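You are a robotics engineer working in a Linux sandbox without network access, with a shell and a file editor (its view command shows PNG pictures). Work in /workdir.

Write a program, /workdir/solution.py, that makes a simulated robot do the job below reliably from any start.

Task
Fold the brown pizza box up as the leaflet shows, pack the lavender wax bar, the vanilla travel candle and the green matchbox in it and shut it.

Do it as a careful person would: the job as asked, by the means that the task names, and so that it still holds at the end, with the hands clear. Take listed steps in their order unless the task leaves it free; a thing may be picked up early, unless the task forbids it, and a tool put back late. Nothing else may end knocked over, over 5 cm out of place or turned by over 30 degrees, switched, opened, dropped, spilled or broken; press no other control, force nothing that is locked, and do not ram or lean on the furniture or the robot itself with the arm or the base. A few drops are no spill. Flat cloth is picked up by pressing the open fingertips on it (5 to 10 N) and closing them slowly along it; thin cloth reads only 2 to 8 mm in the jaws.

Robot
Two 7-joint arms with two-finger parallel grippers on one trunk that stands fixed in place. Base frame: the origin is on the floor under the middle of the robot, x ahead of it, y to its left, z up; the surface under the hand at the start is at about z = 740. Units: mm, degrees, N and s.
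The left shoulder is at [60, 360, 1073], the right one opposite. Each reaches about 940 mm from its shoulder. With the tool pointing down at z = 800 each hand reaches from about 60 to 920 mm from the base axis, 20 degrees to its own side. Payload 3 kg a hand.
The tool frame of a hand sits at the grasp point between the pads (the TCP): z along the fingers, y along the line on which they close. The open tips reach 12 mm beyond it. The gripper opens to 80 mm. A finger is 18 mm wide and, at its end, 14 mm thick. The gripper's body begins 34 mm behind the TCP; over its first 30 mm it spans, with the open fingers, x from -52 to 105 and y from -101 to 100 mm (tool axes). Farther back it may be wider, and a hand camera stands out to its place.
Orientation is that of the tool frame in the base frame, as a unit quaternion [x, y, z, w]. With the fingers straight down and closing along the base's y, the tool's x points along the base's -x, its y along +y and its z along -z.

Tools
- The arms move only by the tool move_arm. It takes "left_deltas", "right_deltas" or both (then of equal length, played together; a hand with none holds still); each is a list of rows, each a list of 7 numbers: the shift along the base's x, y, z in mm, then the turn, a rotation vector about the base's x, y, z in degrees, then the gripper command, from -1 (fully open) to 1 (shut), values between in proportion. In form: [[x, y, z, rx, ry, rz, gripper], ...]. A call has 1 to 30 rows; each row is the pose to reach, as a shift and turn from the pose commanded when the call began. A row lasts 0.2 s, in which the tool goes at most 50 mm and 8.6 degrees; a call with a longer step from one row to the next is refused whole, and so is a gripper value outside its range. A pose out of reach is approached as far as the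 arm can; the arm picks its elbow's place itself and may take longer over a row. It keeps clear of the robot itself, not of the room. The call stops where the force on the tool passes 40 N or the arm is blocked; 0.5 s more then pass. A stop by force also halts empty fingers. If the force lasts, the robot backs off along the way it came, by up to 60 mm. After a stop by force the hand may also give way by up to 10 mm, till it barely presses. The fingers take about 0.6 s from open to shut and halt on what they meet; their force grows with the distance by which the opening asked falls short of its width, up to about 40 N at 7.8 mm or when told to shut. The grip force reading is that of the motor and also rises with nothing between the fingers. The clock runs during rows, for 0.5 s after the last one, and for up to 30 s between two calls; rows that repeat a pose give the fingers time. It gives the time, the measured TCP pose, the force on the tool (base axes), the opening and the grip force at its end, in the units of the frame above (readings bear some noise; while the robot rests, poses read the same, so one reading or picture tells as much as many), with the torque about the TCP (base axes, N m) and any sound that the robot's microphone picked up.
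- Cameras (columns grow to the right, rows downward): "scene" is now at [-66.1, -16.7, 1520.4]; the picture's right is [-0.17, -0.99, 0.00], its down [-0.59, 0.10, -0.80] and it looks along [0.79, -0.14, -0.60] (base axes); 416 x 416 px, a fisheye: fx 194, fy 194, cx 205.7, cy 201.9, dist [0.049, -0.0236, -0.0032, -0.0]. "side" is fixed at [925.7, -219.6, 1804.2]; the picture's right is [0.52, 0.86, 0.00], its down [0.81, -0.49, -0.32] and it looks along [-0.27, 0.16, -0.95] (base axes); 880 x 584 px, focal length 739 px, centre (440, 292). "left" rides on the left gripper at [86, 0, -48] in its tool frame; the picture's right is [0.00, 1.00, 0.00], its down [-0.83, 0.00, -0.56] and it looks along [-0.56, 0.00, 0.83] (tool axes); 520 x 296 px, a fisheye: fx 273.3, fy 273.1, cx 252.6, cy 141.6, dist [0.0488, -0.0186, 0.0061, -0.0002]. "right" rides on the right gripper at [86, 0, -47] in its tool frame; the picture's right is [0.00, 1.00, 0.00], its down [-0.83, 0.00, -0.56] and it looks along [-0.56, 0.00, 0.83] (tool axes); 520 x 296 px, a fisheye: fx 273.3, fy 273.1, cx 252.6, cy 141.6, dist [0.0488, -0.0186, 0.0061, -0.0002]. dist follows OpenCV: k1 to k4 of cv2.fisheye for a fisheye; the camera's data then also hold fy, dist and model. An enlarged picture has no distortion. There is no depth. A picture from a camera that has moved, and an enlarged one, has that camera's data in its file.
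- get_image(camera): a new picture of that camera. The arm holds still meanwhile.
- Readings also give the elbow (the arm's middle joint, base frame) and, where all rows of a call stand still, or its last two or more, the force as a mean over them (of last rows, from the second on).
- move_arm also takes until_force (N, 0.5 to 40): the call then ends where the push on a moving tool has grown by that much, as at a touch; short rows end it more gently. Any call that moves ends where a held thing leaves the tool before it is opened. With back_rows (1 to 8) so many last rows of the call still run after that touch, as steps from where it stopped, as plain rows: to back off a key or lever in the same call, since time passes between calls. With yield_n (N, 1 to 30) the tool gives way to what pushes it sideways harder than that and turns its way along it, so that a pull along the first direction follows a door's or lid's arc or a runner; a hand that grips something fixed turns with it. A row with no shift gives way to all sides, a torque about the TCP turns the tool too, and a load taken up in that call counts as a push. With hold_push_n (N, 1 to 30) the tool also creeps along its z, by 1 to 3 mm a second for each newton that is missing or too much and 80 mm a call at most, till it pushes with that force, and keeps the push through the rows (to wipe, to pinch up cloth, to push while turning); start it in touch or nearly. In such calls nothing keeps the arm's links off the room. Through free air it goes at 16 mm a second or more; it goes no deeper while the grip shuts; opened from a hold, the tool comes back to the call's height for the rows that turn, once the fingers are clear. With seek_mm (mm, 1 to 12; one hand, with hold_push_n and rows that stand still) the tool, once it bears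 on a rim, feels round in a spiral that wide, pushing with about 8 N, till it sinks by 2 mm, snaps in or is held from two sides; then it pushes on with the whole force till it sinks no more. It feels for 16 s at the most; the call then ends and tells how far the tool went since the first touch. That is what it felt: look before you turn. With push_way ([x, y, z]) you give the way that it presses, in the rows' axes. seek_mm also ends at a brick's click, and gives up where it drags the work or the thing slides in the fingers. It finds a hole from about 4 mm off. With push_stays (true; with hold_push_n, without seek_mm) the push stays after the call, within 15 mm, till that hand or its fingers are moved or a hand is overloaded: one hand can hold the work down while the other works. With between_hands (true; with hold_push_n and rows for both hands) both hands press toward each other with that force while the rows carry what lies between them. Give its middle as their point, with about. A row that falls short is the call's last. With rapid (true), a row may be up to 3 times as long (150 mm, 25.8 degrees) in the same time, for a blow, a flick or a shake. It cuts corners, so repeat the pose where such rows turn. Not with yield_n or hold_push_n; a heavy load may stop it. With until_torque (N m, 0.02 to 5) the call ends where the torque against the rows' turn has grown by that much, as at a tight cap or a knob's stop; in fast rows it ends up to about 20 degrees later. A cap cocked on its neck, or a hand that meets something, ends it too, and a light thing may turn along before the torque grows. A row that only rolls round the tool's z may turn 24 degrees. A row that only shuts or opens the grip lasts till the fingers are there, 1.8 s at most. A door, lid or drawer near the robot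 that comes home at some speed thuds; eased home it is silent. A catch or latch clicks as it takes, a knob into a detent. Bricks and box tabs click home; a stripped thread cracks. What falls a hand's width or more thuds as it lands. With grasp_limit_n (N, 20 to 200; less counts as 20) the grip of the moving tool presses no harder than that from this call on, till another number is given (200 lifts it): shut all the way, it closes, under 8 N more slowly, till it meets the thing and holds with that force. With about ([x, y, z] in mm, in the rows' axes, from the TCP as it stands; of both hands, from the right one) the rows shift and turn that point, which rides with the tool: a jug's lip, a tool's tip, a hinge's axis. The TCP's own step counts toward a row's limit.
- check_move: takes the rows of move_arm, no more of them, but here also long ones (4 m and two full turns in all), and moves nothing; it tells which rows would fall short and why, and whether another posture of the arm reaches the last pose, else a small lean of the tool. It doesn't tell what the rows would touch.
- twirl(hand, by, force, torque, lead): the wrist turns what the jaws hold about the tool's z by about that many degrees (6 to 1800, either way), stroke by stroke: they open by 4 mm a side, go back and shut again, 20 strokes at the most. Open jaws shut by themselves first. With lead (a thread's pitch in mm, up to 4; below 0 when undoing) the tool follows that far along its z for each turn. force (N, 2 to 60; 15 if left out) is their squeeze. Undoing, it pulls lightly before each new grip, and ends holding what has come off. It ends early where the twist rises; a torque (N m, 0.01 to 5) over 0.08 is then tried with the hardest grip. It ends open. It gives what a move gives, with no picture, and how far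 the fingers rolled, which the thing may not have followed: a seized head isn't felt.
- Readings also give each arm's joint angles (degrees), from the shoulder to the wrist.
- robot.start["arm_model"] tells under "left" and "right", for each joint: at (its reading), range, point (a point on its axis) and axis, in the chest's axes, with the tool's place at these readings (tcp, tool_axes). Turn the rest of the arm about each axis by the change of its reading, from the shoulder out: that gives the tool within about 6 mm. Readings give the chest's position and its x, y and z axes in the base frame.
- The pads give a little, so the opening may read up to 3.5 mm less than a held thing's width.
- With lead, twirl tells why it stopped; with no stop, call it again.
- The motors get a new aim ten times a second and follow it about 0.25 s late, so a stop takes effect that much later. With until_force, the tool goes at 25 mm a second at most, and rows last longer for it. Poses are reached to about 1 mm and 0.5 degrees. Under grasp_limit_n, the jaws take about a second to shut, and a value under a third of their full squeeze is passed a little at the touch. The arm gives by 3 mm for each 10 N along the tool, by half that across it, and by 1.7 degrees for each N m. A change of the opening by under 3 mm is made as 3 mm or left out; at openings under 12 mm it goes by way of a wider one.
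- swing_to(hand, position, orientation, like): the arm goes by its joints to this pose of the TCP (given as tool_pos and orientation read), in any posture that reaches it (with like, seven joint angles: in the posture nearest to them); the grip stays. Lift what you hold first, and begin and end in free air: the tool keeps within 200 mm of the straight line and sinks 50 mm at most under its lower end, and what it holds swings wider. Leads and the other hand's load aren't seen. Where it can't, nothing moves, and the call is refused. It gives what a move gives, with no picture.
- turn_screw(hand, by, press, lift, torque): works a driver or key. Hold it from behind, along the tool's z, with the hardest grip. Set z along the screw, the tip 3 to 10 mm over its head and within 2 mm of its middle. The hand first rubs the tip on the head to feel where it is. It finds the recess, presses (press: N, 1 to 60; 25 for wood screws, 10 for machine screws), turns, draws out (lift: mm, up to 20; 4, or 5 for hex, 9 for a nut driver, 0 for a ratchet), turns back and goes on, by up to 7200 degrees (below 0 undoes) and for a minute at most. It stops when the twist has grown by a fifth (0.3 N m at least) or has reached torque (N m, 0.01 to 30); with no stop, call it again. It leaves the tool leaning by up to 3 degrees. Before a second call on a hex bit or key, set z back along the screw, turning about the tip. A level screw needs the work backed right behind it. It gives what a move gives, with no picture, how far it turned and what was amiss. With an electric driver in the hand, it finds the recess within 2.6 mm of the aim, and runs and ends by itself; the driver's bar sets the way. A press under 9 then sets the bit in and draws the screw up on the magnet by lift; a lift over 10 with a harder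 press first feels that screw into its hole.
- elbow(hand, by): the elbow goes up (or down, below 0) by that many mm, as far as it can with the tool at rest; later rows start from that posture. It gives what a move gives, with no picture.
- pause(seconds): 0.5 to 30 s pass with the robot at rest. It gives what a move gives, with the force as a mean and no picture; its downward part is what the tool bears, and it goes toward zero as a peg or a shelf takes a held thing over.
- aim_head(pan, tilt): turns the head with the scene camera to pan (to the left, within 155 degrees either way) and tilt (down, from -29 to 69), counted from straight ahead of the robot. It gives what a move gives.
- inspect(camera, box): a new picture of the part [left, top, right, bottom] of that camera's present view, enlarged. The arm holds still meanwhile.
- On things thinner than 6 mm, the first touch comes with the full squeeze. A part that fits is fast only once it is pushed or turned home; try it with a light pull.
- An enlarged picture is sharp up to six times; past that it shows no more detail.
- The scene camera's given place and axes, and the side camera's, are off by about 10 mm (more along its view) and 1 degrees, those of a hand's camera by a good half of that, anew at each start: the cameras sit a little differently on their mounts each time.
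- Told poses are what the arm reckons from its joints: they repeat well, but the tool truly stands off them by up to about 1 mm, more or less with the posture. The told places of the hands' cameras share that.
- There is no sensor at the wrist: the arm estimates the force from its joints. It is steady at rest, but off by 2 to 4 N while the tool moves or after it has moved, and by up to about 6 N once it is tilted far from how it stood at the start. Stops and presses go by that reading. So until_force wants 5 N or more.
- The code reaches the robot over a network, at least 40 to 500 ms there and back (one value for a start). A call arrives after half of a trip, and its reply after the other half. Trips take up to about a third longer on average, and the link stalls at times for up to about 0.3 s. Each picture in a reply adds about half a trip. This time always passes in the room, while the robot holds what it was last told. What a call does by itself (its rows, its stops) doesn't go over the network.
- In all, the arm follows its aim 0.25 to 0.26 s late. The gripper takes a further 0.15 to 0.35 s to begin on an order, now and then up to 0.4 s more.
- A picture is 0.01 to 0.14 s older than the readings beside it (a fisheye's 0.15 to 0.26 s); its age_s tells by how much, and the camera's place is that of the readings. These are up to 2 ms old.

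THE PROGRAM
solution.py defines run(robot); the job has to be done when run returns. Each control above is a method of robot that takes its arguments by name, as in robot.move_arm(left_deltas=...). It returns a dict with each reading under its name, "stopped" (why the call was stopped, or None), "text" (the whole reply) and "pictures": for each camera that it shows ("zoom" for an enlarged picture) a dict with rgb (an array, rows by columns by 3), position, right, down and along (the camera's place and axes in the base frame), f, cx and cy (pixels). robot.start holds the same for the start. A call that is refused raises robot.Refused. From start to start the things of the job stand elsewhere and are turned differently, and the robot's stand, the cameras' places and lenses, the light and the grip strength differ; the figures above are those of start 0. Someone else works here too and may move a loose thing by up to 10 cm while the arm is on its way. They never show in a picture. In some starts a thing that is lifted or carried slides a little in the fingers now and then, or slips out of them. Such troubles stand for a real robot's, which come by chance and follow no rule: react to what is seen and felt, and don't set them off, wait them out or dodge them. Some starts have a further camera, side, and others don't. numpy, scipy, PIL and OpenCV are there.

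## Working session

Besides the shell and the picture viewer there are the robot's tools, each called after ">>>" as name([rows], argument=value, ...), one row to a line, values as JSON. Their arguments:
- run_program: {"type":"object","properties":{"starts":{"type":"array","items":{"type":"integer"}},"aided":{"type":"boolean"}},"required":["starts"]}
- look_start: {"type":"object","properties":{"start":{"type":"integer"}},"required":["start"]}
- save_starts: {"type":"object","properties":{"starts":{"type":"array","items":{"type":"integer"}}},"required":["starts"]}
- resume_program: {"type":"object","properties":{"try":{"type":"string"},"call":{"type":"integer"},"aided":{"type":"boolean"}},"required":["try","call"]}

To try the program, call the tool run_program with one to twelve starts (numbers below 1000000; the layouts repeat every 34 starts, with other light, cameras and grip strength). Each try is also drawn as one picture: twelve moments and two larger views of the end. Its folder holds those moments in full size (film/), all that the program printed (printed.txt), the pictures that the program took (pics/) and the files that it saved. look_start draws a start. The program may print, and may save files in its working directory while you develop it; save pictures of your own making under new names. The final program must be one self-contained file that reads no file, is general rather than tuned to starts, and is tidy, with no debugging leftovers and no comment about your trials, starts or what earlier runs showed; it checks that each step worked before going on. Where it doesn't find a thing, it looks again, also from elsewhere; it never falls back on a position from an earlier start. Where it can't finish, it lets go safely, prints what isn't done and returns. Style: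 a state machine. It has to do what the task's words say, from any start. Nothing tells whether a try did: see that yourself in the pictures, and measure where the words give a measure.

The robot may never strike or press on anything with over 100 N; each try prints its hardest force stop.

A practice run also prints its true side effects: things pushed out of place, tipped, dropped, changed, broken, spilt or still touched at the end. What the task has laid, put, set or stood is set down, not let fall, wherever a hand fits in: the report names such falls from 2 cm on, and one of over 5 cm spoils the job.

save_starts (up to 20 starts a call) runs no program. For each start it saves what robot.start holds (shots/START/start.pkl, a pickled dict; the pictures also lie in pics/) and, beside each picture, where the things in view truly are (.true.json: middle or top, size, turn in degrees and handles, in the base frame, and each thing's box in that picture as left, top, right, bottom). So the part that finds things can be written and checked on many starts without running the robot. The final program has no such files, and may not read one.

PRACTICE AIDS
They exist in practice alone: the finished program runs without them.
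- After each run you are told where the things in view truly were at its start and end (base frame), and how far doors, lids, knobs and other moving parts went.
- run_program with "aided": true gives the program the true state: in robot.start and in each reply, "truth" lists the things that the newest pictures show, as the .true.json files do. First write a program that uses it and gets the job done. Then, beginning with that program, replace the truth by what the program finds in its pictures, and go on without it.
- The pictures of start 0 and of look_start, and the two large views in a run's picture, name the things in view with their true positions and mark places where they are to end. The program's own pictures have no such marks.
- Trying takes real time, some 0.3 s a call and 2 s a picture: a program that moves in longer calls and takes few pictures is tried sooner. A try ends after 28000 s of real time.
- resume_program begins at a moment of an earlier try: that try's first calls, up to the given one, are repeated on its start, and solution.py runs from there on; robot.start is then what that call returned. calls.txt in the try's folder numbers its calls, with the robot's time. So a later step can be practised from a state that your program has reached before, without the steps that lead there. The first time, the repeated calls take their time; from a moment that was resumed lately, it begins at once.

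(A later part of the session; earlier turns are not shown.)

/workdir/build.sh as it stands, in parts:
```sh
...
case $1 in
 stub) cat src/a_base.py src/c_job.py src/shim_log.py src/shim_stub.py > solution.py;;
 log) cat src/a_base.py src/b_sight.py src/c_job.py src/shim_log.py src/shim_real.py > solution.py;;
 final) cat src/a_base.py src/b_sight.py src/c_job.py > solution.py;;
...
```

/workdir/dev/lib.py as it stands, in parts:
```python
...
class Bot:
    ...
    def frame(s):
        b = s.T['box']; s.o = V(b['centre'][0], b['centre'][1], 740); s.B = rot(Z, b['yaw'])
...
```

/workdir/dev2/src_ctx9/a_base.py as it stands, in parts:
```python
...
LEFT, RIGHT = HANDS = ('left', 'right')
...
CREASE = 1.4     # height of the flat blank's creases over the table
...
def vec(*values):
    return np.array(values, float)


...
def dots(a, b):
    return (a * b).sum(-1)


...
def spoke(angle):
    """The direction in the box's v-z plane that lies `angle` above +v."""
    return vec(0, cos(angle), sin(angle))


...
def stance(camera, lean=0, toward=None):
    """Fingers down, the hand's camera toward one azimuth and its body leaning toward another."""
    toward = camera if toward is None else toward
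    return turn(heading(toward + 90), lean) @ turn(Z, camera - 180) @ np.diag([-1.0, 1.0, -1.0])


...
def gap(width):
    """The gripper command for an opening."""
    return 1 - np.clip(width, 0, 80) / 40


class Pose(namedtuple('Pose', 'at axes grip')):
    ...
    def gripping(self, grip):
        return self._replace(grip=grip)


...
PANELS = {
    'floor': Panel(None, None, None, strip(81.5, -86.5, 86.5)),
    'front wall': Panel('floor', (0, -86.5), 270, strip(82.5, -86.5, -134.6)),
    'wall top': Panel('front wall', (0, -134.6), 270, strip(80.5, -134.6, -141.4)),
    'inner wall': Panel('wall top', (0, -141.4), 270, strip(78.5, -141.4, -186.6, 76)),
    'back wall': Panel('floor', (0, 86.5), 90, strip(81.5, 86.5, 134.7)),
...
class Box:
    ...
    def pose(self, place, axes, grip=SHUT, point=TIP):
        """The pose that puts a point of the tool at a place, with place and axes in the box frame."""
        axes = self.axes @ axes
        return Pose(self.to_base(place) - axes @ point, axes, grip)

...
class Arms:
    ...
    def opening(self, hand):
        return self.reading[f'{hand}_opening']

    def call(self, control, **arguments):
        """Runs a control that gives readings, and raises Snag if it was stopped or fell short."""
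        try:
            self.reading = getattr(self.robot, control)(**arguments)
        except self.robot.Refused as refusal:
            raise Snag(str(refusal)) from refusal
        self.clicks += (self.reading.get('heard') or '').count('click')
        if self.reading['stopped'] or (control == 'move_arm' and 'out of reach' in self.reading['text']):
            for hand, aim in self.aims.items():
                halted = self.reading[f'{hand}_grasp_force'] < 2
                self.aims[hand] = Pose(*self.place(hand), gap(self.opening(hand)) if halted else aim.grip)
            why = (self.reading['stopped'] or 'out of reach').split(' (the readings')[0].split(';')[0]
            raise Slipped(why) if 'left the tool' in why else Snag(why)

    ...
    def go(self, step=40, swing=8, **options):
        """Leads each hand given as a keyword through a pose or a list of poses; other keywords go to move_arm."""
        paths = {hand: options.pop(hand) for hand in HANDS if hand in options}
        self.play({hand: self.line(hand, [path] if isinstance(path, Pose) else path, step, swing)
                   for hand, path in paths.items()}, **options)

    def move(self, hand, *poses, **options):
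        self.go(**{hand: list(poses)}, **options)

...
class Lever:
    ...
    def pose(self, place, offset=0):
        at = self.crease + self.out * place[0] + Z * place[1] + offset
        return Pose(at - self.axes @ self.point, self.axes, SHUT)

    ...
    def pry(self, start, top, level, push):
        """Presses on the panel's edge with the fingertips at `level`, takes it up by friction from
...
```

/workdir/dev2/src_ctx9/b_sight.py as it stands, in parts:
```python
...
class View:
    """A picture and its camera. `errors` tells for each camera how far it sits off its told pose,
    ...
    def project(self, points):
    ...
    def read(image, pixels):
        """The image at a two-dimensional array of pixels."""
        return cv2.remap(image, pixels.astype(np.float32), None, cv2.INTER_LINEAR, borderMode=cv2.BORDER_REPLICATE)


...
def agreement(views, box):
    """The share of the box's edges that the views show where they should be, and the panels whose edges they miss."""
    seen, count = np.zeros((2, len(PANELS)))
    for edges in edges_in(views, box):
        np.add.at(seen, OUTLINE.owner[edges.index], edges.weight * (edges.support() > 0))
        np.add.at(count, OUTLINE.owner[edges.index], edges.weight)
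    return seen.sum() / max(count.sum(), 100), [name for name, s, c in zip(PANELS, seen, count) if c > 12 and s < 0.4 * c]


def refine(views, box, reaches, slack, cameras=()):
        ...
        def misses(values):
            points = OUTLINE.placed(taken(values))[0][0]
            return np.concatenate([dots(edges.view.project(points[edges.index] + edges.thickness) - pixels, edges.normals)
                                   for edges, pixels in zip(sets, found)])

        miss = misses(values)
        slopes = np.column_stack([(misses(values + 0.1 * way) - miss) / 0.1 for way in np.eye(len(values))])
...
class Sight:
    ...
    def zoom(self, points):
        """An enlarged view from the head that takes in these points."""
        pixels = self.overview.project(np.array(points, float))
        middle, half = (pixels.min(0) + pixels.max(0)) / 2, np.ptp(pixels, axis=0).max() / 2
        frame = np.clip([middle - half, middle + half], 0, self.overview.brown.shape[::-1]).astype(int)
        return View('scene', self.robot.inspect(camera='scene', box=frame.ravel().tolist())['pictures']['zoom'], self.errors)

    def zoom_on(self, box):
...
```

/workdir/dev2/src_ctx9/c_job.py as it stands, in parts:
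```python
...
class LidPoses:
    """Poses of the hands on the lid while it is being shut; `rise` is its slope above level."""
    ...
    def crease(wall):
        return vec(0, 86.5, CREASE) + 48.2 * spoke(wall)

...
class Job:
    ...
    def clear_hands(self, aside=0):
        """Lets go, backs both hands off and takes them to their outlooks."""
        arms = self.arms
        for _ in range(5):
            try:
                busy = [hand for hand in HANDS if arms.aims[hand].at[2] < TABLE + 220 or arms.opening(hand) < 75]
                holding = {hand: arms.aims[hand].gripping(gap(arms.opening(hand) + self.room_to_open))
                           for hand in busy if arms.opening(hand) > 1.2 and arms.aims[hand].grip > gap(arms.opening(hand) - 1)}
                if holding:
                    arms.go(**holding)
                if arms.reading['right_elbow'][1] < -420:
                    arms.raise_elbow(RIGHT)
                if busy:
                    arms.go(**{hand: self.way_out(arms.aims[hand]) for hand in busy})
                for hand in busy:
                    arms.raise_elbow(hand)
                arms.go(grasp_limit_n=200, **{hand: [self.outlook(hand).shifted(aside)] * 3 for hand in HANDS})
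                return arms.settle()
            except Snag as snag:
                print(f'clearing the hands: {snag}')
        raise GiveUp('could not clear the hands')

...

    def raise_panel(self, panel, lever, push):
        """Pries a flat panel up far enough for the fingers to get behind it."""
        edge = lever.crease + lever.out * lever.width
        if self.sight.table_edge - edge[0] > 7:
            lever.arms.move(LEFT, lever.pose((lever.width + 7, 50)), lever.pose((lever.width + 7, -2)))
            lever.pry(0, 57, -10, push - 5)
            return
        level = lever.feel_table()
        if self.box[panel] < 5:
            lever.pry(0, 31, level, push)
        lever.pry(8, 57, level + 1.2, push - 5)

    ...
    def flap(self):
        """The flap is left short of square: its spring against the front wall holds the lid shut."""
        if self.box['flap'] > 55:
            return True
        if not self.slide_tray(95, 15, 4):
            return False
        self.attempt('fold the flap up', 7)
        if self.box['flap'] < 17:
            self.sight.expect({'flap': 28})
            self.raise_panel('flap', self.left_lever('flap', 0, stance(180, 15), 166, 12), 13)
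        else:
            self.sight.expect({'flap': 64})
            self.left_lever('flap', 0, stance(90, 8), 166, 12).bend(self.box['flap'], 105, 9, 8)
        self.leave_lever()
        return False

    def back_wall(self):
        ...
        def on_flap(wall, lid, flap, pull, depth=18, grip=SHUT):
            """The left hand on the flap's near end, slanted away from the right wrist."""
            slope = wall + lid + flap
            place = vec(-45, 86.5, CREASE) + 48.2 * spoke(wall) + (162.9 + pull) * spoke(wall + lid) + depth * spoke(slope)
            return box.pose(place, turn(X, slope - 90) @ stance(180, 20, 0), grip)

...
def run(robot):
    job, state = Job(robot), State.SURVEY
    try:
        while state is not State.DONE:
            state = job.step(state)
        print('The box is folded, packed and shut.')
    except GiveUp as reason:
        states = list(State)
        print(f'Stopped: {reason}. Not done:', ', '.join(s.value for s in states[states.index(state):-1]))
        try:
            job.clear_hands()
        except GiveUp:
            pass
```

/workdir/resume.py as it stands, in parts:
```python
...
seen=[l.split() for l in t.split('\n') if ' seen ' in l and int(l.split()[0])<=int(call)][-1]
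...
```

```bash
cd /workdir; python3 - <<'EOF'
def sub(path, old, new):
    s=open(path).read(); assert s.count(old)==1,(path,old,s.count(old)); open(path,'w').write(s.replace(old,new))
B='src/b_sight.py'; C='src/c_job.py'
sub(B,'''    return seen.sum() / max(count.sum(), 100), [name for name, s, c in zip(PANELS, seen, count) if c > 12 and s < 0.4 * c]
''','''    missed = [name for name, s, c in zip(PANELS, seen, count) if c > 12 and s < 0.4 * c]
    return seen.sum() / max(count.sum(), 100), missed
''')
sub(B,'''            return np.concatenate([dots(edges.view.project(points[edges.index] + edges.thickness) - pixels, edges.normals)
                                   for edges, pixels in zip(sets, found)])
''','''            return np.concatenate([
                dots(edges.view.project(points[edges.index] + edges.thickness) - pixels, edges.normals)
                for edges, pixels in zip(sets, found)])
''')
sub(B,'''        return View('scene', self.robot.inspect(camera='scene', box=frame.ravel().tolist())['pictures']['zoom'], self.errors)
''','''        reply = self.robot.inspect(camera='scene', box=frame.ravel().tolist())
        return View('scene', reply['pictures']['zoom'], self.errors)
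''')
sub(C,'''                holding = {hand: arms.aims[hand].gripping(gap(arms.opening(hand) + self.room_to_open))
                           for hand in busy if arms.opening(hand) > 1.2 and arms.aims[hand].grip > gap(arms.opening(hand) - 1)}
                if holding:
                    arms.go(**holding)
''','''                opened = {hand: arms.aims[hand].gripping(gap(arms.opening(hand) + self.room_to_open))
                          for hand in busy if arms.holds(hand)}
                if opened:
                    arms.go(**opened)
''')
sub('src/a_base.py','''    def call(self, control, **arguments):
''','''    def holds(self, hand):
        return self.opening(hand) > 1.2 and self.aims[hand].grip > gap(self.opening(hand) - 1)

    def call(self, control, **arguments):
''')
sub(C,'''            place = vec(-45, 86.5, CREASE) + 48.2 * spoke(wall) + (162.9 + pull) * spoke(wall + lid) + depth * spoke(slope)
''','''            place = LidPoses.crease(wall) - 45 * X + (162.9 + pull) * spoke(wall + lid) + depth * spoke(slope)
''')
sub(C,'''    def raise_panel(self, panel, lever, push):
        """Pries a flat panel up far enough for the fingers to get behind it."""
''','''    def raise_panel(self, panel, lever, push, clearance=0):
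        """Pries a flat panel up far enough for the fingers to get behind it; `clearance` keeps their
        tips that much farther off the table."""
''')
sub(C,'''            lever.arms.move(LEFT, lever.pose((lever.width + 7, 50)), lever.pose((lever.width + 7, -2)))
''','''            self.arms.move(LEFT, lever.pose((lever.width + 7, 50)), lever.pose((lever.width + 7, -2)))
''')
sub(C,'''            lever.pry(0, 31, level, push)
''','''            lever.pry(0, 31, level + clearance, push)
''')
sub(C,'''stance(180, 15), 166, 12), 13)
''','''stance(180, 15), 166, 12), 13, clearance=0.7)
''')
sub(C,'''        try:
            job.clear_hands()
        except GiveUp:
            pass
''','''        with contextlib.suppress(GiveUp):
            job.clear_hands()
''')
EOF
./build.sh final; awk 'length>120{print FILENAME":"FNR": "length}' solution.py; wc -l solution.py
python3 - <<'EOF'
import ast,re,collections
s=open('/workdir/solution.py').read(); t=ast.parse(s)
words=collections.Counter(re.findall(r'[A-Za-z_]\w*',s))
for n in ast.walk(t):
    names=[]
    if isinstance(n,(ast.FunctionDef,ast.ClassDef)): names=[n.name]
    elif isinstance(n,ast.Name) and isinstance(n.ctx,ast.Store): names=[n.id]
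    elif isinstance(n,ast.Attribute) and isinstance(n.ctx,ast.Store): names=[n.attr]
    elif isinstance(n,ast.arg): names=[n.arg]
    for x in names:
        if words[x]<2: print('once:',x,n.lineno)
# unused locals / args
for f in ast.walk(t):
    if isinstance(f,ast.FunctionDef):
        st={n.id for n in ast.walk(f) if isinstance(n,ast.Name) and isinstance(n.ctx,ast.Store)}|{a.arg for a in f.args.args}
        ld={n.id for n in ast.walk(f) if isinstance(n,ast.Name) and isinstance(n.ctx,ast.Load)}
        u=st-ld-{'_','self'}
        if u: print('unused',f.name,u)
EOF
```

```text
1509 solution.py
once: run 1499
once: __getitem__ 165
once: survey 1166
once: raise_sides 1187
once: bend_sides 1200
once: raise_front 1245
once: lock_front 1257
once: back_wall 1318
once: shut_lid 1442
once: PLACE 987
once: CALIBRATE 988
once: RAISE_SIDES 989
once: BEND_SIDES 990
once: EARS 991
once: RAISE_FRONT 992
once: SHIFT 994
once: WINGS 995
once: FLAP 996
once: BACK_WALL 997
once: SHUT_LID 999
```

>>> run_program(starts=[200,201,202,203,204,205,206,207,208,209,210,211])

```text
start 200: the program ran to its end; ended at 966 s after 619 calls; force stops 0; side effects: none; picture: runs/082_start200/film.png
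truly, at the start (base frame, mm): brown pizza box middle [600.0, -139.0, 741.0], turned -16.0 degrees; lavender wax bar middle [596.0, -389.0, 749.0], turned -49.0 degrees; brown pizza box inside top [601.0, -137.0, 743.0], turned -16.0 degrees; vanilla travel candle middle [565.0, -515.0, 751.0], turned -38.0 degrees; green matchbox middle [688.0, -485.0, 748.0], turned -166.0 degrees; brown pizza box left back ear middle [528.0, -4.0, 741.0], turned to 0.0 degrees (shut 90.0, open 0.0); brown pizza box left side middle [498.0, -110.0, 741.0], turned to 0.0 degrees (shut 90.0, open 0.0); brown pizza box back wall middle [630.0, -32.0, 741.0], turned to -0.0 degrees (shut 90.0, open 0.0); brown pizza box left lid wing middle [567.0, 98.0, 741.0], turned to 0.0 degrees (shut 90.0, open 0.0); brown pizza box lid middle [659.0, 69.0, 741.0], turned to 0.0 degrees (shut 90.0, open 0.0); brown pizza box left front ear middle [468.0, -219.0, 741.0], turned to -0.0 degrees (shut 90.0, open 0.0); brown pizza box right back ear middle [731.0, -61.0, 741.0], turned to 0.0 degrees (shut 90.0, open 0.0); brown pizza box inner wall middle [555.0, -298.0, 741.0], turned to 0.0 degrees (shut 90.0, open 0.0); brown pizza box right lid wing middle [752.0, 46.0, 741.0], turned to 0.0 degrees (shut 90.0, open 0.0); brown pizza box lid flap middle [686.0, 166.0, 741.0], turned to 0.0 degrees (shut 90.0, open 0.0); brown pizza box front wall middle [570.0, -246.0, 741.0], turned to -0.0 degrees (shut 90.0, open 0.0)
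truly, at the end (base frame, mm): brown pizza box middle [564.0, 49.0, 741.0], turned -3.0 degrees; lavender wax bar middle [595.0, 61.0, 752.0], turned -92.0 degrees; brown pizza box inside top [564.0, 51.0, 743.0], turned -3.0 degrees; vanilla travel candle middle [528.0, 29.0, 754.0], turned -132.0 degrees; green matchbox middle [533.0, 89.0, 751.0], turned -93.0 degrees; brown pizza box wall top middle [560.0, -34.0, 790.0], turned to 89.1 degrees (shut 90.0, open 0.0); brown pizza box front wall middle [560.0, -38.0, 766.0], turned to 89.4 degrees (shut 90.0, open 0.0); brown pizza box lid flap middle [561.0, -26.0, 770.0], turned to 87.4 degrees (shut 90.0, open 0.0); brown pizza box inner wall middle [561.0, -30.0, 766.0], turned to 90.1 degrees (shut 90.0, open 0.0); brown pizza box right front ear middle [613.0, -37.0, 766.0], turned to 89.6 degrees (shut 90.0, open 0.0); brown pizza box left front ear middle [508.0, -32.0, 766.0], turned to 89.6 degrees (shut 90.0, open 0.0); brown pizza box back wall middle [568.0, 137.0, 766.0], turned to 87.8 degrees (shut 90.0, open 0.0); brown pizza box lid middle [565.0, 56.0, 789.0], turned to 92.3 degrees (shut 90.0, open 0.0); brown pizza box left back ear middle [513.0, 135.0, 766.0], turned to 89.4 degrees (shut 90.0, open 0.0); brown pizza box right back ear middle [623.0, 129.0, 766.0], turned to 91.3 degrees (shut 90.0, open 0.0); brown pizza box right lid wing middle [640.0, 49.0, 771.0], turned to 95.6 degrees (shut 90.0, open 0.0)
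truly, parts that move: brown pizza box left back ear turns from 90 (shut) to 0 (open) degrees: 0 at the start, 0 to 154 on the way, 89.4 at the end; brown pizza box left side turns from 90 (shut) to 0 (open) degrees: 0 at the start, -0.1 to 129.1 on the way, 89.1 at the end; brown pizza box back wall turns from 90 (shut) to 0 (open) degrees: -0 at the start, -0.2 to 90.5 on the way, 87.8 at the end; brown pizza box left lid wing turns from 90 (shut) to 0 (open) degrees: 0 at the start, 0 to 158.4 on the way, 93.6 at the end; brown pizza box lid turns from 90 (shut) to 0 (open) degrees: 0 at the start, -0.7 to 92.3 on the way, 92.3 at the end; brown pizza box left front ear turns from 90 (shut) to 0 (open) degrees: -0 at the start, -0 to 150.8 on the way, 89.6 at the end; brown pizza box right back ear turns from 90 (shut) to 0 (open) degrees: 0 at the start, -4.4 to 157 on the way, 91.3 at the end; brown pizza box inner wall turns from 90 (shut) to 0 (open) degrees: 0 at the start, 0 to 109 on the way, 90.1 at the end
packing the goods: the vanilla travel candle is not in the fingers
The box is folded, packed and shut.

start 201: the program ran to its end; ended at 965 s after 610 calls; force stops 0; side effects: none; picture: runs/082_start201/film.png
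truly, at the start (base frame, mm): brown pizza box middle [623.0, 28.0, 741.0], turned 7.0 degrees; lavender wax bar middle [692.0, -410.0, 749.0], turned -150.0 degrees; brown pizza box inside top [623.0, 30.0, 743.0], turned 7.0 degrees; vanilla travel candle middle [614.0, -241.0, 751.0], turned -28.0 degrees; green matchbox middle [712.0, -202.0, 748.0], turned -111.0 degrees; brown pizza box right back ear middle [714.0, 150.0, 741.0], turned to 0.0 degrees (shut 90.0, open 0.0); brown pizza box back wall middle [610.0, 138.0, 741.0], turned to -0.0 degrees (shut 90.0, open 0.0); brown pizza box right lid wing middle [691.0, 257.0, 741.0], turned to 0.0 degrees (shut 90.0, open 0.0); brown pizza box lid middle [597.0, 243.0, 741.0], turned to 0.0 degrees (shut 90.0, open 0.0); brown pizza box right side middle [728.0, 41.0, 741.0], turned to 0.0 degrees (shut 90.0, open 0.0); brown pizza box left front ear middle [532.0, -96.0, 741.0], turned to -0.0 degrees (shut 90.0, open 0.0); brown pizza box inner wall middle [643.0, -136.0, 741.0], turned to 0.0 degrees (shut 90.0, open 0.0); brown pizza box left back ear middle [505.0, 125.0, 741.0], turned to 0.0 degrees (shut 90.0, open 0.0); brown pizza box wall top middle [640.0, -109.0, 741.0], turned to -0.0 degrees (shut 90.0, open 0.0); brown pizza box left lid wing middle [501.0, 234.0, 741.0], turned to 0.0 degrees (shut 90.0, open 0.0); box leaflet middle [914.0, 323.0, 873.0], turned -82.0 degrees
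truly, at the end (base frame, mm): brown pizza box middle [568.0, 48.0, 741.0], turned -2.0 degrees; lavender wax bar middle [599.0, 58.0, 752.0], turned -92.0 degrees; brown pizza box inside top [568.0, 50.0, 743.0], turned -2.0 degrees; vanilla travel candle middle [533.0, 28.0, 754.0], turned -120.0 degrees; green matchbox middle [537.0, 87.0, 751.0], turned -92.0 degrees; brown pizza box wall top middle [565.0, -35.0, 790.0], turned to 89.3 degrees (shut 90.0, open 0.0); brown pizza box lid flap middle [565.0, -27.0, 771.0], turned to 87.2 degrees (shut 90.0, open 0.0); brown pizza box front wall middle [565.0, -38.0, 766.0], turned to 89.4 degrees (shut 90.0, open 0.0); brown pizza box inner wall middle [565.0, -31.0, 766.0], turned to 89.8 degrees (shut 90.0, open 0.0); brown pizza box right front ear middle [617.0, -37.0, 766.0], turned to 89.6 degrees (shut 90.0, open 0.0); brown pizza box left front ear middle [512.0, -33.0, 766.0], turned to 89.6 degrees (shut 90.0, open 0.0); brown pizza box lid middle [569.0, 55.0, 790.0], turned to 92.3 degrees (shut 90.0, open 0.0); brown pizza box back wall middle [572.0, 136.0, 766.0], turned to 87.4 degrees (shut 90.0, open 0.0); brown pizza box left back ear middle [517.0, 134.0, 766.0], turned to 89.4 degrees (shut 90.0, open 0.0); brown pizza box right back ear middle [627.0, 129.0, 766.0], turned to 89.4 degrees (shut 90.0, open 0.0); brown pizza box right lid wing middle [643.0, 49.0, 771.0], turned to 96.3 degrees (shut 90.0, open 0.0)
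truly, parts that move: brown pizza box right back ear turns from 90 (shut) to 0 (open) degrees: 0 at the start, -3.7 to 156.6 on the way, 89.4 at the end; brown pizza box back wall turns from 90 (shut) to 0 (open) degrees: -0 at the start, -0.2 to 90.3 on the way, 87.4 at the end; brown pizza box right lid wing turns from 90 (shut) to 0 (open) degrees: 0 at the start, 0 to 163.2 on the way, 96.3 at the end; brown pizza box lid turns from 90 (shut) to 0 (open) degrees: 0 at the start, -0.5 to 92.3 on the way, 92.3 at the end; brown pizza box right side turns from 90 (shut) to 0 (open) degrees: 0 at the start, 0 to 137.1 on the way, 89.2 at the end; brown pizza box left front ear turns from 90 (shut) to 0 (open) degrees: -0 at the start, -0 to 150.2 on the way, 89.6 at the end; brown pizza box inner wall turns from 90 (shut) to 0 (open) degrees: 0 at the start, 0 to 107.9 on the way, 89.8 at the end; brown pizza box left back ear turns from 90 (shut) to 0 (open) degrees: 0 at the start, 0 to 154.7 on the way, 89.4 at the end
The box is folded, packed and shut.

start 202: the program ran to its end; ended at 996 s after 616 calls; force stops 0; side effects: none; picture: runs/082_start202/film.png
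truly, at the start (base frame, mm): brown pizza box middle [689.0, 3.0, 741.0], turned 4.0 degrees; lavender wax bar middle [835.0, -262.0, 749.0], turned -142.0 degrees; brown pizza box inside top [689.0, 5.0, 743.0], turned 4.0 degrees; vanilla travel candle middle [657.0, -279.0, 751.0], turned -53.0 degrees; green matchbox middle [752.0, -422.0, 748.0], turned 100.0 degrees; brown pizza box left back ear middle [576.0, 106.0, 741.0], turned to 0.0 degrees (shut 90.0, open 0.0); brown pizza box left side middle [584.0, -4.0, 741.0], turned to 0.0 degrees (shut 90.0, open 0.0); brown pizza box left lid wing middle [578.0, 215.0, 741.0], turned to 0.0 degrees (shut 90.0, open 0.0); brown pizza box back wall middle [681.0, 114.0, 741.0], turned to -0.0 degrees (shut 90.0, open 0.0); brown pizza box left front ear middle [592.0, -116.0, 741.0], turned to -0.0 degrees (shut 90.0, open 0.0); brown pizza box lid middle [674.0, 219.0, 741.0], turned to 0.0 degrees (shut 90.0, open 0.0); brown pizza box front wall middle [697.0, -107.0, 741.0], turned to -0.0 degrees (shut 90.0, open 0.0); brown pizza box wall top middle [699.0, -135.0, 741.0], turned to -0.0 degrees (shut 90.0, open 0.0); brown pizza box lid flap middle [666.0, 320.0, 741.0], turned to 0.0 degrees (shut 90.0, open 0.0); brown pizza box right back ear middle [786.0, 121.0, 741.0], turned to 0.0 degrees (shut 90.0, open 0.0); brown pizza box inner wall middle [701.0, -161.0, 741.0], turned to 0.0 degrees (shut 90.0, open 0.0)
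truly, at the end (base frame, mm): brown pizza box middle [661.0, 50.0, 741.0], turned -3.0 degrees; lavender wax bar middle [693.0, 59.0, 752.0], turned -93.0 degrees; brown pizza box inside top [662.0, 52.0, 743.0], turned -3.0 degrees; vanilla travel candle middle [627.0, 29.0, 754.0], turned -134.0 degrees; green matchbox middle [630.0, 90.0, 751.0], turned 87.0 degrees; brown pizza box wall top middle [657.0, -33.0, 790.0], turned to 89.1 degrees (shut 90.0, open 0.0); brown pizza box front wall middle [656.0, -37.0, 766.0], turned to 89.4 degrees (shut 90.0, open 0.0); brown pizza box lid flap middle [657.0, -25.0, 770.0], turned to 86.9 degrees (shut 90.0, open 0.0); brown pizza box inner wall middle [657.0, -30.0, 766.0], turned to 90.0 degrees (shut 90.0, open 0.0); brown pizza box right front ear middle [709.0, -36.0, 766.0], turned to 89.6 degrees (shut 90.0, open 0.0); brown pizza box left front ear middle [604.0, -30.0, 766.0], turned to 89.6 degrees (shut 90.0, open 0.0); brown pizza box back wall middle [667.0, 138.0, 766.0], turned to 87.4 degrees (shut 90.0, open 0.0); brown pizza box lid middle [662.0, 57.0, 789.0], turned to 92.7 degrees (shut 90.0, open 0.0); brown pizza box left back ear middle [612.0, 137.0, 766.0], turned to 89.4 degrees (shut 90.0, open 0.0); brown pizza box right back ear middle [721.0, 130.0, 766.0], turned to 89.4 degrees (shut 90.0, open 0.0); brown pizza box right lid wing middle [736.0, 50.0, 771.0], turned to 96.5 degrees (shut 90.0, open 0.0)
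truly, parts that move: brown pizza box left back ear turns from 90 (shut) to 0 (open) degrees: 0 at the start, 0 to 155.3 on the way, 89.4 at the end; brown pizza box left side turns from 90 (shut) to 0 (open) degrees: 0 at the start, -0.5 to 128.7 on the way, 89.1 at the end; brown pizza box left lid wing turns from 90 (shut) to 0 (open) degrees: 0 at the start, -0.2 to 158.9 on the way, 93.9 at the end; brown pizza box back wall turns from 90 (shut) to 0 (open) degrees: -0 at the start, -0.1 to 90.2 on the way, 87.4 at the end; brown pizza box left front ear turns from 90 (shut) to 0 (open) degrees: -0 at the start, -0 to 149.2 on the way, 89.6 at the end; brown pizza box lid turns from 90 (shut) to 0 (open) degrees: 0 at the start, -0.6 to 92.7 on the way, 92.7 at the end; brown pizza box front wall turns from 90 (shut) to 0 (open) degrees: -0 at the start, -0.1 to 90.6 on the way, 89.4 at the end; brown pizza box wall top turns from 90 (shut) to 0 (open) degrees: -0 at the start, -0.2 to 97.5 on the way, 89.1 at the end
packing the goods: the vanilla travel candle is not in the fingers
The box is folded, packed and shut.

start 203: the program ran to its end; ended at 990 s after 597 calls; force stops 0; side effects: none; picture: runs/082_start203/film.png
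truly, at the start (base frame, mm): brown pizza box middle [591.0, 6.0, 741.0], turned -9.0 degrees; lavender wax bar middle [632.0, -286.0, 749.0], turned 12.0 degrees; brown pizza box inside top [591.0, 8.0, 743.0], turned -9.0 degrees; vanilla travel candle middle [752.0, -263.0, 751.0], turned -147.0 degrees; green matchbox middle [709.0, -409.0, 748.0], turned 140.0 degrees; brown pizza box back wall middle [609.0, 116.0, 741.0], turned to -0.0 degrees (shut 90.0, open 0.0); brown pizza box lid middle [626.0, 220.0, 741.0], turned to 0.0 degrees (shut 90.0, open 0.0); brown pizza box left back ear middle [505.0, 132.0, 741.0], turned to 0.0 degrees (shut 90.0, open 0.0); brown pizza box right back ear middle [713.0, 98.0, 741.0], turned to 0.0 degrees (shut 90.0, open 0.0); brown pizza box left lid wing middle [532.0, 238.0, 741.0], turned to 0.0 degrees (shut 90.0, open 0.0); brown pizza box right lid wing middle [721.0, 207.0, 741.0], turned to 0.0 degrees (shut 90.0, open 0.0); brown pizza box lid flap middle [643.0, 319.0, 741.0], turned to 0.0 degrees (shut 90.0, open 0.0); brown pizza box left side middle [487.0, 23.0, 741.0], turned to 0.0 degrees (shut 90.0, open 0.0); brown pizza box right side middle [695.0, -11.0, 741.0], turned to 0.0 degrees (shut 90.0, open 0.0); brown pizza box front wall middle [573.0, -103.0, 741.0], turned to -0.0 degrees (shut 90.0, open 0.0); box leaflet middle [899.0, 329.0, 873.0], turned -91.0 degrees
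truly, at the end (base frame, mm): brown pizza box middle [565.0, 48.0, 741.0], turned -3.0 degrees; lavender wax bar middle [596.0, 59.0, 752.0], turned 87.0 degrees; brown pizza box inside top [565.0, 50.0, 743.0], turned -3.0 degrees; vanilla travel candle middle [527.0, 30.0, 754.0], turned 120.0 degrees; green matchbox middle [535.0, 89.0, 751.0], turned 87.0 degrees; brown pizza box wall top middle [560.0, -35.0, 790.0], turned to 89.6 degrees (shut 90.0, open 0.0); brown pizza box front wall middle [560.0, -38.0, 766.0], turned to 89.4 degrees (shut 90.0, open 0.0); brown pizza box lid flap middle [561.0, -27.0, 769.0], turned to 86.8 degrees (shut 90.0, open 0.0); brown pizza box inner wall middle [560.0, -31.0, 766.0], turned to 89.6 degrees (shut 90.0, open 0.0); brown pizza box right front ear middle [613.0, -38.0, 766.0], turned to 89.6 degrees (shut 90.0, open 0.0); brown pizza box left front ear middle [508.0, -32.0, 766.0], turned to 89.6 degrees (shut 90.0, open 0.0); brown pizza box back wall middle [570.0, 136.0, 766.0], turned to 87.4 degrees (shut 90.0, open 0.0); brown pizza box lid middle [566.0, 55.0, 789.0], turned to 92.8 degrees (shut 90.0, open 0.0); brown pizza box left back ear middle [515.0, 135.0, 766.0], turned to 89.4 degrees (shut 90.0, open 0.0); brown pizza box right back ear middle [625.0, 128.0, 766.0], turned to 89.4 degrees (shut 90.0, open 0.0); brown pizza box right lid wing middle [640.0, 48.0, 771.0], turned to 97.2 degrees (shut 90.0, open 0.0)
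truly, parts that move: brown pizza box back wall turns from 90 (shut) to 0 (open) degrees: -0 at the start, -0.4 to 90.3 on the way, 87.4 at the end; brown pizza box lid turns from 90 (shut) to 0 (open) degrees: 0 at the start, -0.5 to 92.8 on the way, 92.8 at the end; brown pizza box left back ear turns from 90 (shut) to 0 (open) degrees: 0 at the start, 0 to 154.3 on the way, 89.4 at the end; brown pizza box right back ear turns from 90 (shut) to 0 (open) degrees: 0 at the start, -5.7 to 156.1 on the way, 89.4 at the end; brown pizza box left lid wing turns from 90 (shut) to 0 (open) degrees: 0 at the start, 0 to 159.7 on the way, 94.4 at the end; brown pizza box right lid wing turns from 90 (shut) to 0 (open) degrees: 0 at the start, 0 to 164 on the way, 97.2 at the end; brown pizza box lid flap turns from 90 (shut) to 0 (open) degrees: 0 at the start, -0.1 to 111.8 on the way, 86.8 at the end; brown pizza box left side turns from 90 (shut) to 0 (open) degrees: 0 at the start, -0.1 to 128.5 on the way, 89.2 at the end
The box is folded, packed and shut.

start 204: the program ran to its end; ended at 1090 s after 618 calls; force stops 0; side effects: none; picture: runs/082_start204/film.png
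truly, at the start (base frame, mm): brown pizza box middle [660.0, -54.0, 741.0], turned -6.0 degrees; lavender wax bar middle [627.0, -466.0, 749.0], turned -159.0 degrees; brown pizza box inside top [661.0, -52.0, 743.0], turned -6.0 degrees; vanilla travel candle middle [590.0, -317.0, 751.0], turned -169.0 degrees; green matchbox middle [759.0, -338.0, 748.0], turned -51.0 degrees; brown pizza box left back ear middle [566.0, 66.0, 741.0], turned to 0.0 degrees (shut 90.0, open 0.0); brown pizza box left side middle [555.0, -43.0, 741.0], turned to 0.0 degrees (shut 90.0, open 0.0); brown pizza box back wall middle [671.0, 57.0, 741.0], turned to -0.0 degrees (shut 90.0, open 0.0); brown pizza box left lid wing middle [587.0, 174.0, 741.0], turned to 0.0 degrees (shut 90.0, open 0.0); brown pizza box lid middle [682.0, 161.0, 741.0], turned to 0.0 degrees (shut 90.0, open 0.0); brown pizza box left front ear middle [544.0, -155.0, 741.0], turned to -0.0 degrees (shut 90.0, open 0.0); brown pizza box right back ear middle [776.0, 46.0, 741.0], turned to 0.0 degrees (shut 90.0, open 0.0); brown pizza box front wall middle [650.0, -164.0, 741.0], turned to -0.0 degrees (shut 90.0, open 0.0); brown pizza box right side middle [766.0, -64.0, 741.0], turned to 0.0 degrees (shut 90.0, open 0.0); brown pizza box right lid wing middle [777.0, 155.0, 741.0], turned to 0.0 degrees (shut 90.0, open 0.0); brown pizza box lid flap middle [692.0, 262.0, 741.0], turned to 0.0 degrees (shut 90.0, open 0.0)
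truly, at the end (base frame, mm): brown pizza box middle [564.0, 49.0, 741.0], turned -3.0 degrees; lavender wax bar middle [595.0, 59.0, 752.0], turned -92.0 degrees; brown pizza box inside top [564.0, 50.0, 743.0], turned -3.0 degrees; vanilla travel candle middle [529.0, 28.0, 754.0], turned 99.0 degrees; green matchbox middle [532.0, 90.0, 751.0], turned -92.0 degrees; brown pizza box wall top middle [560.0, -35.0, 790.0], turned to 89.2 degrees (shut 90.0, open 0.0); brown pizza box front wall middle [560.0, -38.0, 766.0], turned to 89.4 degrees (shut 90.0, open 0.0); brown pizza box lid flap middle [561.0, -26.0, 770.0], turned to 87.1 degrees (shut 90.0, open 0.0); brown pizza box inner wall middle [560.0, -31.0, 766.0], turned to 90.0 degrees (shut 90.0, open 0.0); brown pizza box right front ear middle [613.0, -37.0, 766.0], turned to 89.6 degrees (shut 90.0, open 0.0); brown pizza box left front ear middle [508.0, -32.0, 766.0], turned to 89.6 degrees (shut 90.0, open 0.0); brown pizza box lid middle [564.0, 56.0, 790.0], turned to 92.4 degrees (shut 90.0, open 0.0); brown pizza box back wall middle [568.0, 136.0, 766.0], turned to 87.4 degrees (shut 90.0, open 0.0); brown pizza box left back ear middle [513.0, 135.0, 766.0], turned to 89.4 degrees (shut 90.0, open 0.0); brown pizza box right back ear middle [622.0, 130.0, 766.0], turned to 89.4 degrees (shut 90.0, open 0.0); brown pizza box right lid wing middle [639.0, 49.0, 771.0], turned to 95.9 degrees (shut 90.0, open 0.0)
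truly, parts that move: brown pizza box left back ear turns from 90 (shut) to 0 (open) degrees: 0 at the start, 0 to 153.1 on the way, 89.4 at the end; brown pizza box left side turns from 90 (shut) to 0 (open) degrees: 0 at the start, 0 to 127.9 on the way, 89.2 at the end; brown pizza box back wall turns from 90 (shut) to 0 (open) degrees: -0 at the start, -0.2 to 90.3 on the way, 87.4 at the end; brown pizza box left lid wing turns from 90 (shut) to 0 (open) degrees: 0 at the start, -0.1 to 160.4 on the way, 94.9 at the end; brown pizza box lid turns from 90 (shut) to 0 (open) degrees: 0 at the start, -0.6 to 92.4 on the way, 92.4 at the end; brown pizza box left front ear turns from 90 (shut) to 0 (open) degrees: -0 at the start, -0 to 150.2 on the way, 89.6 at the end; brown pizza box right back ear turns from 90 (shut) to 0 (open) degrees: 0 at the start, -3.1 to 157.3 on the way, 89.4 at the end; brown pizza box front wall turns from 90 (shut) to 0 (open) degrees: -0 at the start, -0.1 to 90.5 on the way, 89.4 at the end
packing the goods: stopped in row 5 (right hand): the held thing left the tool
The box is folded, packed and shut.

start 205: the program ran to its end; ended at 1081 s after 605 calls; force stops 0; side effects: none; picture: runs/082_start205/film.png
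truly, at the start (base frame, mm): brown pizza box middle [711.0, -51.0, 741.0], turned -14.0 degrees; lavender wax bar middle [745.0, -297.0, 749.0], turned -176.0 degrees; brown pizza box inside top [712.0, -49.0, 743.0], turned -14.0 degrees; vanilla travel candle middle [749.0, -413.0, 751.0], turned -53.0 degrees; green matchbox middle [620.0, -385.0, 748.0], turned -12.0 degrees; brown pizza box left back ear middle [636.0, 82.0, 741.0], turned to 0.0 degrees (shut 90.0, open 0.0); brown pizza box left side middle [609.0, -25.0, 741.0], turned to 0.0 degrees (shut 90.0, open 0.0); brown pizza box left lid wing middle [672.0, 185.0, 741.0], turned to 0.0 degrees (shut 90.0, open 0.0); brown pizza box left front ear middle [581.0, -134.0, 741.0], turned to -0.0 degrees (shut 90.0, open 0.0); brown pizza box back wall middle [738.0, 56.0, 741.0], turned to -0.0 degrees (shut 90.0, open 0.0); brown pizza box lid middle [764.0, 159.0, 741.0], turned to 0.0 degrees (shut 90.0, open 0.0); brown pizza box front wall middle [684.0, -158.0, 741.0], turned to -0.0 degrees (shut 90.0, open 0.0); brown pizza box wall top middle [677.0, -185.0, 741.0], turned to -0.0 degrees (shut 90.0, open 0.0); brown pizza box inner wall middle [671.0, -211.0, 741.0], turned to 0.0 degrees (shut 90.0, open 0.0); brown pizza box lid flap middle [789.0, 257.0, 741.0], turned to 0.0 degrees (shut 90.0, open 0.0); brown pizza box right back ear middle [840.0, 30.0, 741.0], turned to 0.0 degrees (shut 90.0, open 0.0)
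truly, at the end (base frame, mm): brown pizza box middle [662.0, 49.0, 741.0], turned -2.0 degrees; lavender wax bar middle [693.0, 60.0, 752.0], turned -92.0 degrees; brown pizza box inside top [662.0, 51.0, 743.0], turned -2.0 degrees; vanilla travel candle middle [628.0, 28.0, 754.0], turned -145.0 degrees; green matchbox middle [630.0, 91.0, 751.0], turned -92.0 degrees; brown pizza box wall top middle [658.0, -35.0, 790.0], turned to 89.8 degrees (shut 90.0, open 0.0); brown pizza box front wall middle [658.0, -38.0, 766.0], turned to 89.4 degrees (shut 90.0, open 0.0); brown pizza box lid flap middle [658.0, -26.0, 770.0], turned to 87.1 degrees (shut 90.0, open 0.0); brown pizza box inner wall middle [658.0, -31.0, 766.0], turned to 89.3 degrees (shut 90.0, open 0.0); brown pizza box right front ear middle [711.0, -37.0, 766.0], turned to 89.6 degrees (shut 90.0, open 0.0); brown pizza box left front ear middle [605.0, -32.0, 766.0], turned to 89.6 degrees (shut 90.0, open 0.0); brown pizza box lid middle [662.0, 56.0, 790.0], turned to 92.5 degrees (shut 90.0, open 0.0); brown pizza box back wall middle [665.0, 136.0, 766.0], turned to 87.4 degrees (shut 90.0, open 0.0); brown pizza box left back ear middle [610.0, 135.0, 766.0], turned to 89.4 degrees (shut 90.0, open 0.0); brown pizza box right back ear middle [720.0, 130.0, 766.0], turned to 89.4 degrees (shut 90.0, open 0.0); brown pizza box right lid wing middle [736.0, 50.0, 771.0], turned to 97.0 degrees (shut 90.0, open 0.0)
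truly, parts that move: brown pizza box left back ear turns from 90 (shut) to 0 (open) degrees: 0 at the start, 0 to 155.4 on the way, 89.4 at the end; brown pizza box left side turns from 90 (shut) to 0 (open) degrees: 0 at the start, -0.6 to 127 on the way, 89.2 at the end; brown pizza box left lid wing turns from 90 (shut) to 0 (open) degrees: 0 at the start, 0 to 159.7 on the way, 94.5 at the end; brown pizza box left front ear turns from 90 (shut) to 0 (open) degrees: -0 at the start, -0 to 148.2 on the way, 89.6 at the end; brown pizza box back wall turns from 90 (shut) to 0 (open) degrees: -0 at the start, -0.6 to 90.5 on the way, 87.4 at the end; brown pizza box lid turns from 90 (shut) to 0 (open) degrees: 0 at the start, -0.6 to 92.5 on the way, 92.5 at the end; brown pizza box front wall turns from 90 (shut) to 0 (open) degrees: -0 at the start, -0.2 to 90.6 on the way, 89.4 at the end; brown pizza box wall top turns from 90 (shut) to 0 (open) degrees: -0 at the start, -0.4 to 98.4 on the way, 89.8 at the end
The box is folded, packed and shut.

start 206: the program ran to its end; ended at 1063 s after 630 calls; force stops 1, the hardest at 40 N; side effects: none; picture: runs/082_start206/film.png
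truly, at the start (base frame, mm): brown pizza box middle [624.0, 42.0, 741.0], turned -19.0 degrees; lavender wax bar middle [787.0, -216.0, 749.0], turned -33.0 degrees; brown pizza box inside top [625.0, 44.0, 743.0], turned -19.0 degrees; vanilla travel candle middle [645.0, -293.0, 751.0], turned 95.0 degrees; green matchbox middle [781.0, -312.0, 748.0], turned -157.0 degrees; brown pizza box back wall middle [660.0, 147.0, 741.0], turned to -0.0 degrees (shut 90.0, open 0.0); brown pizza box lid middle [693.0, 247.0, 741.0], turned to 0.0 degrees (shut 90.0, open 0.0); brown pizza box left back ear middle [560.0, 181.0, 741.0], turned to 0.0 degrees (shut 90.0, open 0.0); brown pizza box right back ear middle [759.0, 113.0, 741.0], turned to 0.0 degrees (shut 90.0, open 0.0); brown pizza box left lid wing middle [604.0, 281.0, 741.0], turned to 0.0 degrees (shut 90.0, open 0.0); brown pizza box right lid wing middle [785.0, 220.0, 741.0], turned to 0.0 degrees (shut 90.0, open 0.0); brown pizza box left side middle [524.0, 76.0, 741.0], turned to 0.0 degrees (shut 90.0, open 0.0); brown pizza box right side middle [724.0, 9.0, 741.0], turned to 0.0 degrees (shut 90.0, open 0.0); brown pizza box lid flap middle [726.0, 343.0, 741.0], turned to 0.0 degrees (shut 90.0, open 0.0); brown pizza box front wall middle [589.0, -62.0, 741.0], turned to -0.0 degrees (shut 90.0, open 0.0); box leaflet middle [944.0, 330.0, 873.0], turned -77.0 degrees
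truly, at the end (base frame, mm): brown pizza box middle [618.0, 49.0, 741.0], turned -2.0 degrees; lavender wax bar middle [649.0, 60.0, 752.0], turned -92.0 degrees; vanilla travel candle middle [584.0, 29.0, 754.0], turned 4.0 degrees; green matchbox middle [586.0, 89.0, 751.0], turned -92.0 degrees; brown pizza box wall top middle [615.0, -34.0, 790.0], turned to 89.5 degrees (shut 90.0, open 0.0); brown pizza box front wall middle [615.0, -38.0, 766.0], turned to 89.4 degrees (shut 90.0, open 0.0); brown pizza box lid flap middle [615.0, -26.0, 771.0], turned to 87.2 degrees (shut 90.0, open 0.0); brown pizza box inner wall middle [615.0, -30.0, 766.0], turned to 89.6 degrees (shut 90.0, open 0.0); brown pizza box right front ear middle [667.0, -36.0, 766.0], turned to 89.6 degrees (shut 90.0, open 0.0); brown pizza box left front ear middle [562.0, -32.0, 766.0], turned to 89.6 degrees (shut 90.0, open 0.0); brown pizza box back wall middle [621.0, 137.0, 766.0], turned to 87.4 degrees (shut 90.0, open 0.0); brown pizza box lid middle [618.0, 56.0, 790.0], turned to 92.4 degrees (shut 90.0, open 0.0); brown pizza box left back ear middle [566.0, 134.0, 766.0], turned to 90.0 degrees (shut 90.0, open 0.0); brown pizza box right lid wing middle [693.0, 50.0, 771.0], turned to 96.0 degrees (shut 90.0, open 0.0); brown pizza box right side middle [700.0, 46.0, 766.0], turned to 89.2 degrees (shut 90.0, open 0.0); brown pizza box left lid wing middle [543.0, 56.0, 771.0], turned to 94.6 degrees (shut 90.0, open 0.0)
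truly, parts that move: brown pizza box back wall turns from 90 (shut) to 0 (open) degrees: -0 at the start, -0.2 to 90.2 on the way, 87.4 at the end; brown pizza box lid turns from 90 (shut) to 0 (open) degrees: 0 at the start, -0.6 to 92.4 on the way, 92.4 at the end; brown pizza box left back ear turns from 90 (shut) to 0 (open) degrees: 0 at the start, 0 to 155.6 on the way, 90 at the end; brown pizza box right back ear turns from 90 (shut) to 0 (open) degrees: 0 at the start, -3.5 to 155.9 on the way, 90.1 at the end; brown pizza box left lid wing turns from 90 (shut) to 0 (open) degrees: 0 at the start, 0 to 160 on the way, 94.6 at the end; brown pizza box right lid wing turns from 90 (shut) to 0 (open) degrees: 0 at the start, 0 to 162.2 on the way, 96 at the end; brown pizza box left side turns from 90 (shut) to 0 (open) degrees: 0 at the start, 0 to 130 on the way, 89.2 at the end; brown pizza box right side turns from 90 (shut) to 0 (open) degrees: 0 at the start, 0 to 137 on the way, 89.2 at the end
folding the lid's wings up: stopped in row 3 (left hand): the force on the tool passed its limit at 40 N
The box is folded, packed and shut.

start 207: the program ran to its end; ended at 1067 s after 696 calls; force stops 3, the hardest at 40 N; side effects: none; picture: runs/082_start207/film.png
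truly, at the start (base frame, mm): brown pizza box middle [606.0, -73.0, 741.0], turned -8.0 degrees; lavender wax bar middle [649.0, -343.0, 749.0], turned 108.0 degrees; brown pizza box inside top [607.0, -72.0, 743.0], turned -8.0 degrees; vanilla travel candle middle [523.0, -347.0, 751.0], turned 48.0 degrees; green matchbox middle [779.0, -101.0, 748.0], turned 96.0 degrees; brown pizza box left back ear middle [516.0, 50.0, 741.0], turned to 0.0 degrees (shut 90.0, open 0.0); brown pizza box back wall middle [621.0, 36.0, 741.0], turned to -0.0 degrees (shut 90.0, open 0.0); brown pizza box left lid wing middle [541.0, 157.0, 741.0], turned to 0.0 degrees (shut 90.0, open 0.0); brown pizza box lid middle [635.0, 141.0, 741.0], turned to 0.0 degrees (shut 90.0, open 0.0); brown pizza box left side middle [502.0, -59.0, 741.0], turned to 0.0 degrees (shut 90.0, open 0.0); brown pizza box right back ear middle [726.0, 22.0, 741.0], turned to 0.0 degrees (shut 90.0, open 0.0); brown pizza box right lid wing middle [730.0, 131.0, 741.0], turned to 0.0 degrees (shut 90.0, open 0.0); brown pizza box lid flap middle [648.0, 241.0, 741.0], turned to 0.0 degrees (shut 90.0, open 0.0); brown pizza box right side middle [711.0, -87.0, 741.0], turned to 0.0 degrees (shut 90.0, open 0.0); brown pizza box left front ear middle [487.0, -171.0, 741.0], turned to -0.0 degrees (shut 90.0, open 0.0); brown pizza box front wall middle [592.0, -183.0, 741.0], turned to -0.0 degrees (shut 90.0, open 0.0)
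truly, at the end (base frame, mm): brown pizza box middle [562.0, 49.0, 741.0], turned -3.0 degrees; lavender wax bar middle [593.0, 58.0, 752.0], turned 87.0 degrees; brown pizza box inside top [562.0, 51.0, 743.0], turned -3.0 degrees; vanilla travel candle middle [527.0, 29.0, 754.0], turned -45.0 degrees; green matchbox middle [531.0, 89.0, 751.0], turned 87.0 degrees; brown pizza box wall top middle [557.0, -35.0, 790.0], turned to 88.7 degrees (shut 90.0, open 0.0); brown pizza box front wall middle [557.0, -38.0, 766.0], turned to 89.4 degrees (shut 90.0, open 0.0); brown pizza box lid flap middle [558.0, -26.0, 770.0], turned to 87.1 degrees (shut 90.0, open 0.0); brown pizza box inner wall middle [558.0, -31.0, 766.0], turned to 90.4 degrees (shut 90.0, open 0.0); brown pizza box right front ear middle [610.0, -38.0, 766.0], turned to 89.6 degrees (shut 90.0, open 0.0); brown pizza box left front ear middle [505.0, -31.0, 766.0], turned to 89.6 degrees (shut 90.0, open 0.0); brown pizza box lid middle [563.0, 56.0, 790.0], turned to 92.5 degrees (shut 90.0, open 0.0); brown pizza box back wall middle [567.0, 136.0, 766.0], turned to 87.4 degrees (shut 90.0, open 0.0); brown pizza box left back ear middle [512.0, 135.0, 766.0], turned to 89.4 degrees (shut 90.0, open 0.0); brown pizza box right back ear middle [622.0, 129.0, 766.0], turned to 89.4 degrees (shut 90.0, open 0.0); brown pizza box right lid wing middle [637.0, 48.0, 771.0], turned to 95.9 degrees (shut 90.0, open 0.0)
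truly, parts that move: brown pizza box left back ear turns from 90 (shut) to 0 (open) degrees: 0 at the start, 0 to 156.3 on the way, 89.4 at the end; brown pizza box back wall turns from 90 (shut) to 0 (open) degrees: -0 at the start, -0.4 to 90.4 on the way, 87.4 at the end; brown pizza box left lid wing turns from 90 (shut) to 0 (open) degrees: 0 at the start, 0 to 159.2 on the way, 94 at the end; brown pizza box lid turns from 90 (shut) to 0 (open) degrees: 0 at the start, -0.6 to 92.5 on the way, 92.5 at the end; brown pizza box left side turns from 90 (shut) to 0 (open) degrees: 0 at the start, 0 to 128.9 on the way, 89.3 at the end; brown pizza box right back ear turns from 90 (shut) to 0 (open) degrees: 0 at the start, -4.8 to 154.7 on the way, 89.4 at the end; brown pizza box right lid wing turns from 90 (shut) to 0 (open) degrees: 0 at the start, 0 to 162.8 on the way, 95.9 at the end; brown pizza box lid flap turns from 90 (shut) to 0 (open) degrees: 0 at the start, -0.1 to 108.9 on the way, 87.1 at the end
raising the front wall: stopped in row 3 (right hand): the force on the tool passed its limit at 40 N
folding the lid's wings up: stopped in row 3 (right hand): the force on the tool passed its limit at 40 N
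folding the lid's wings up: stopped in row 4 (right hand): the force on the tool passed its limit at 40 N
folding the lid's wings up: stopped in row 2 (left hand): the arm was blocked (arm near the other arm)
folding the lid's flap up: out of reach
The box is folded, packed and shut.

start 208: the program ran to its end; ended at 958 s after 599 calls; force stops 0; side effects: none; picture: runs/082_start208/film.png
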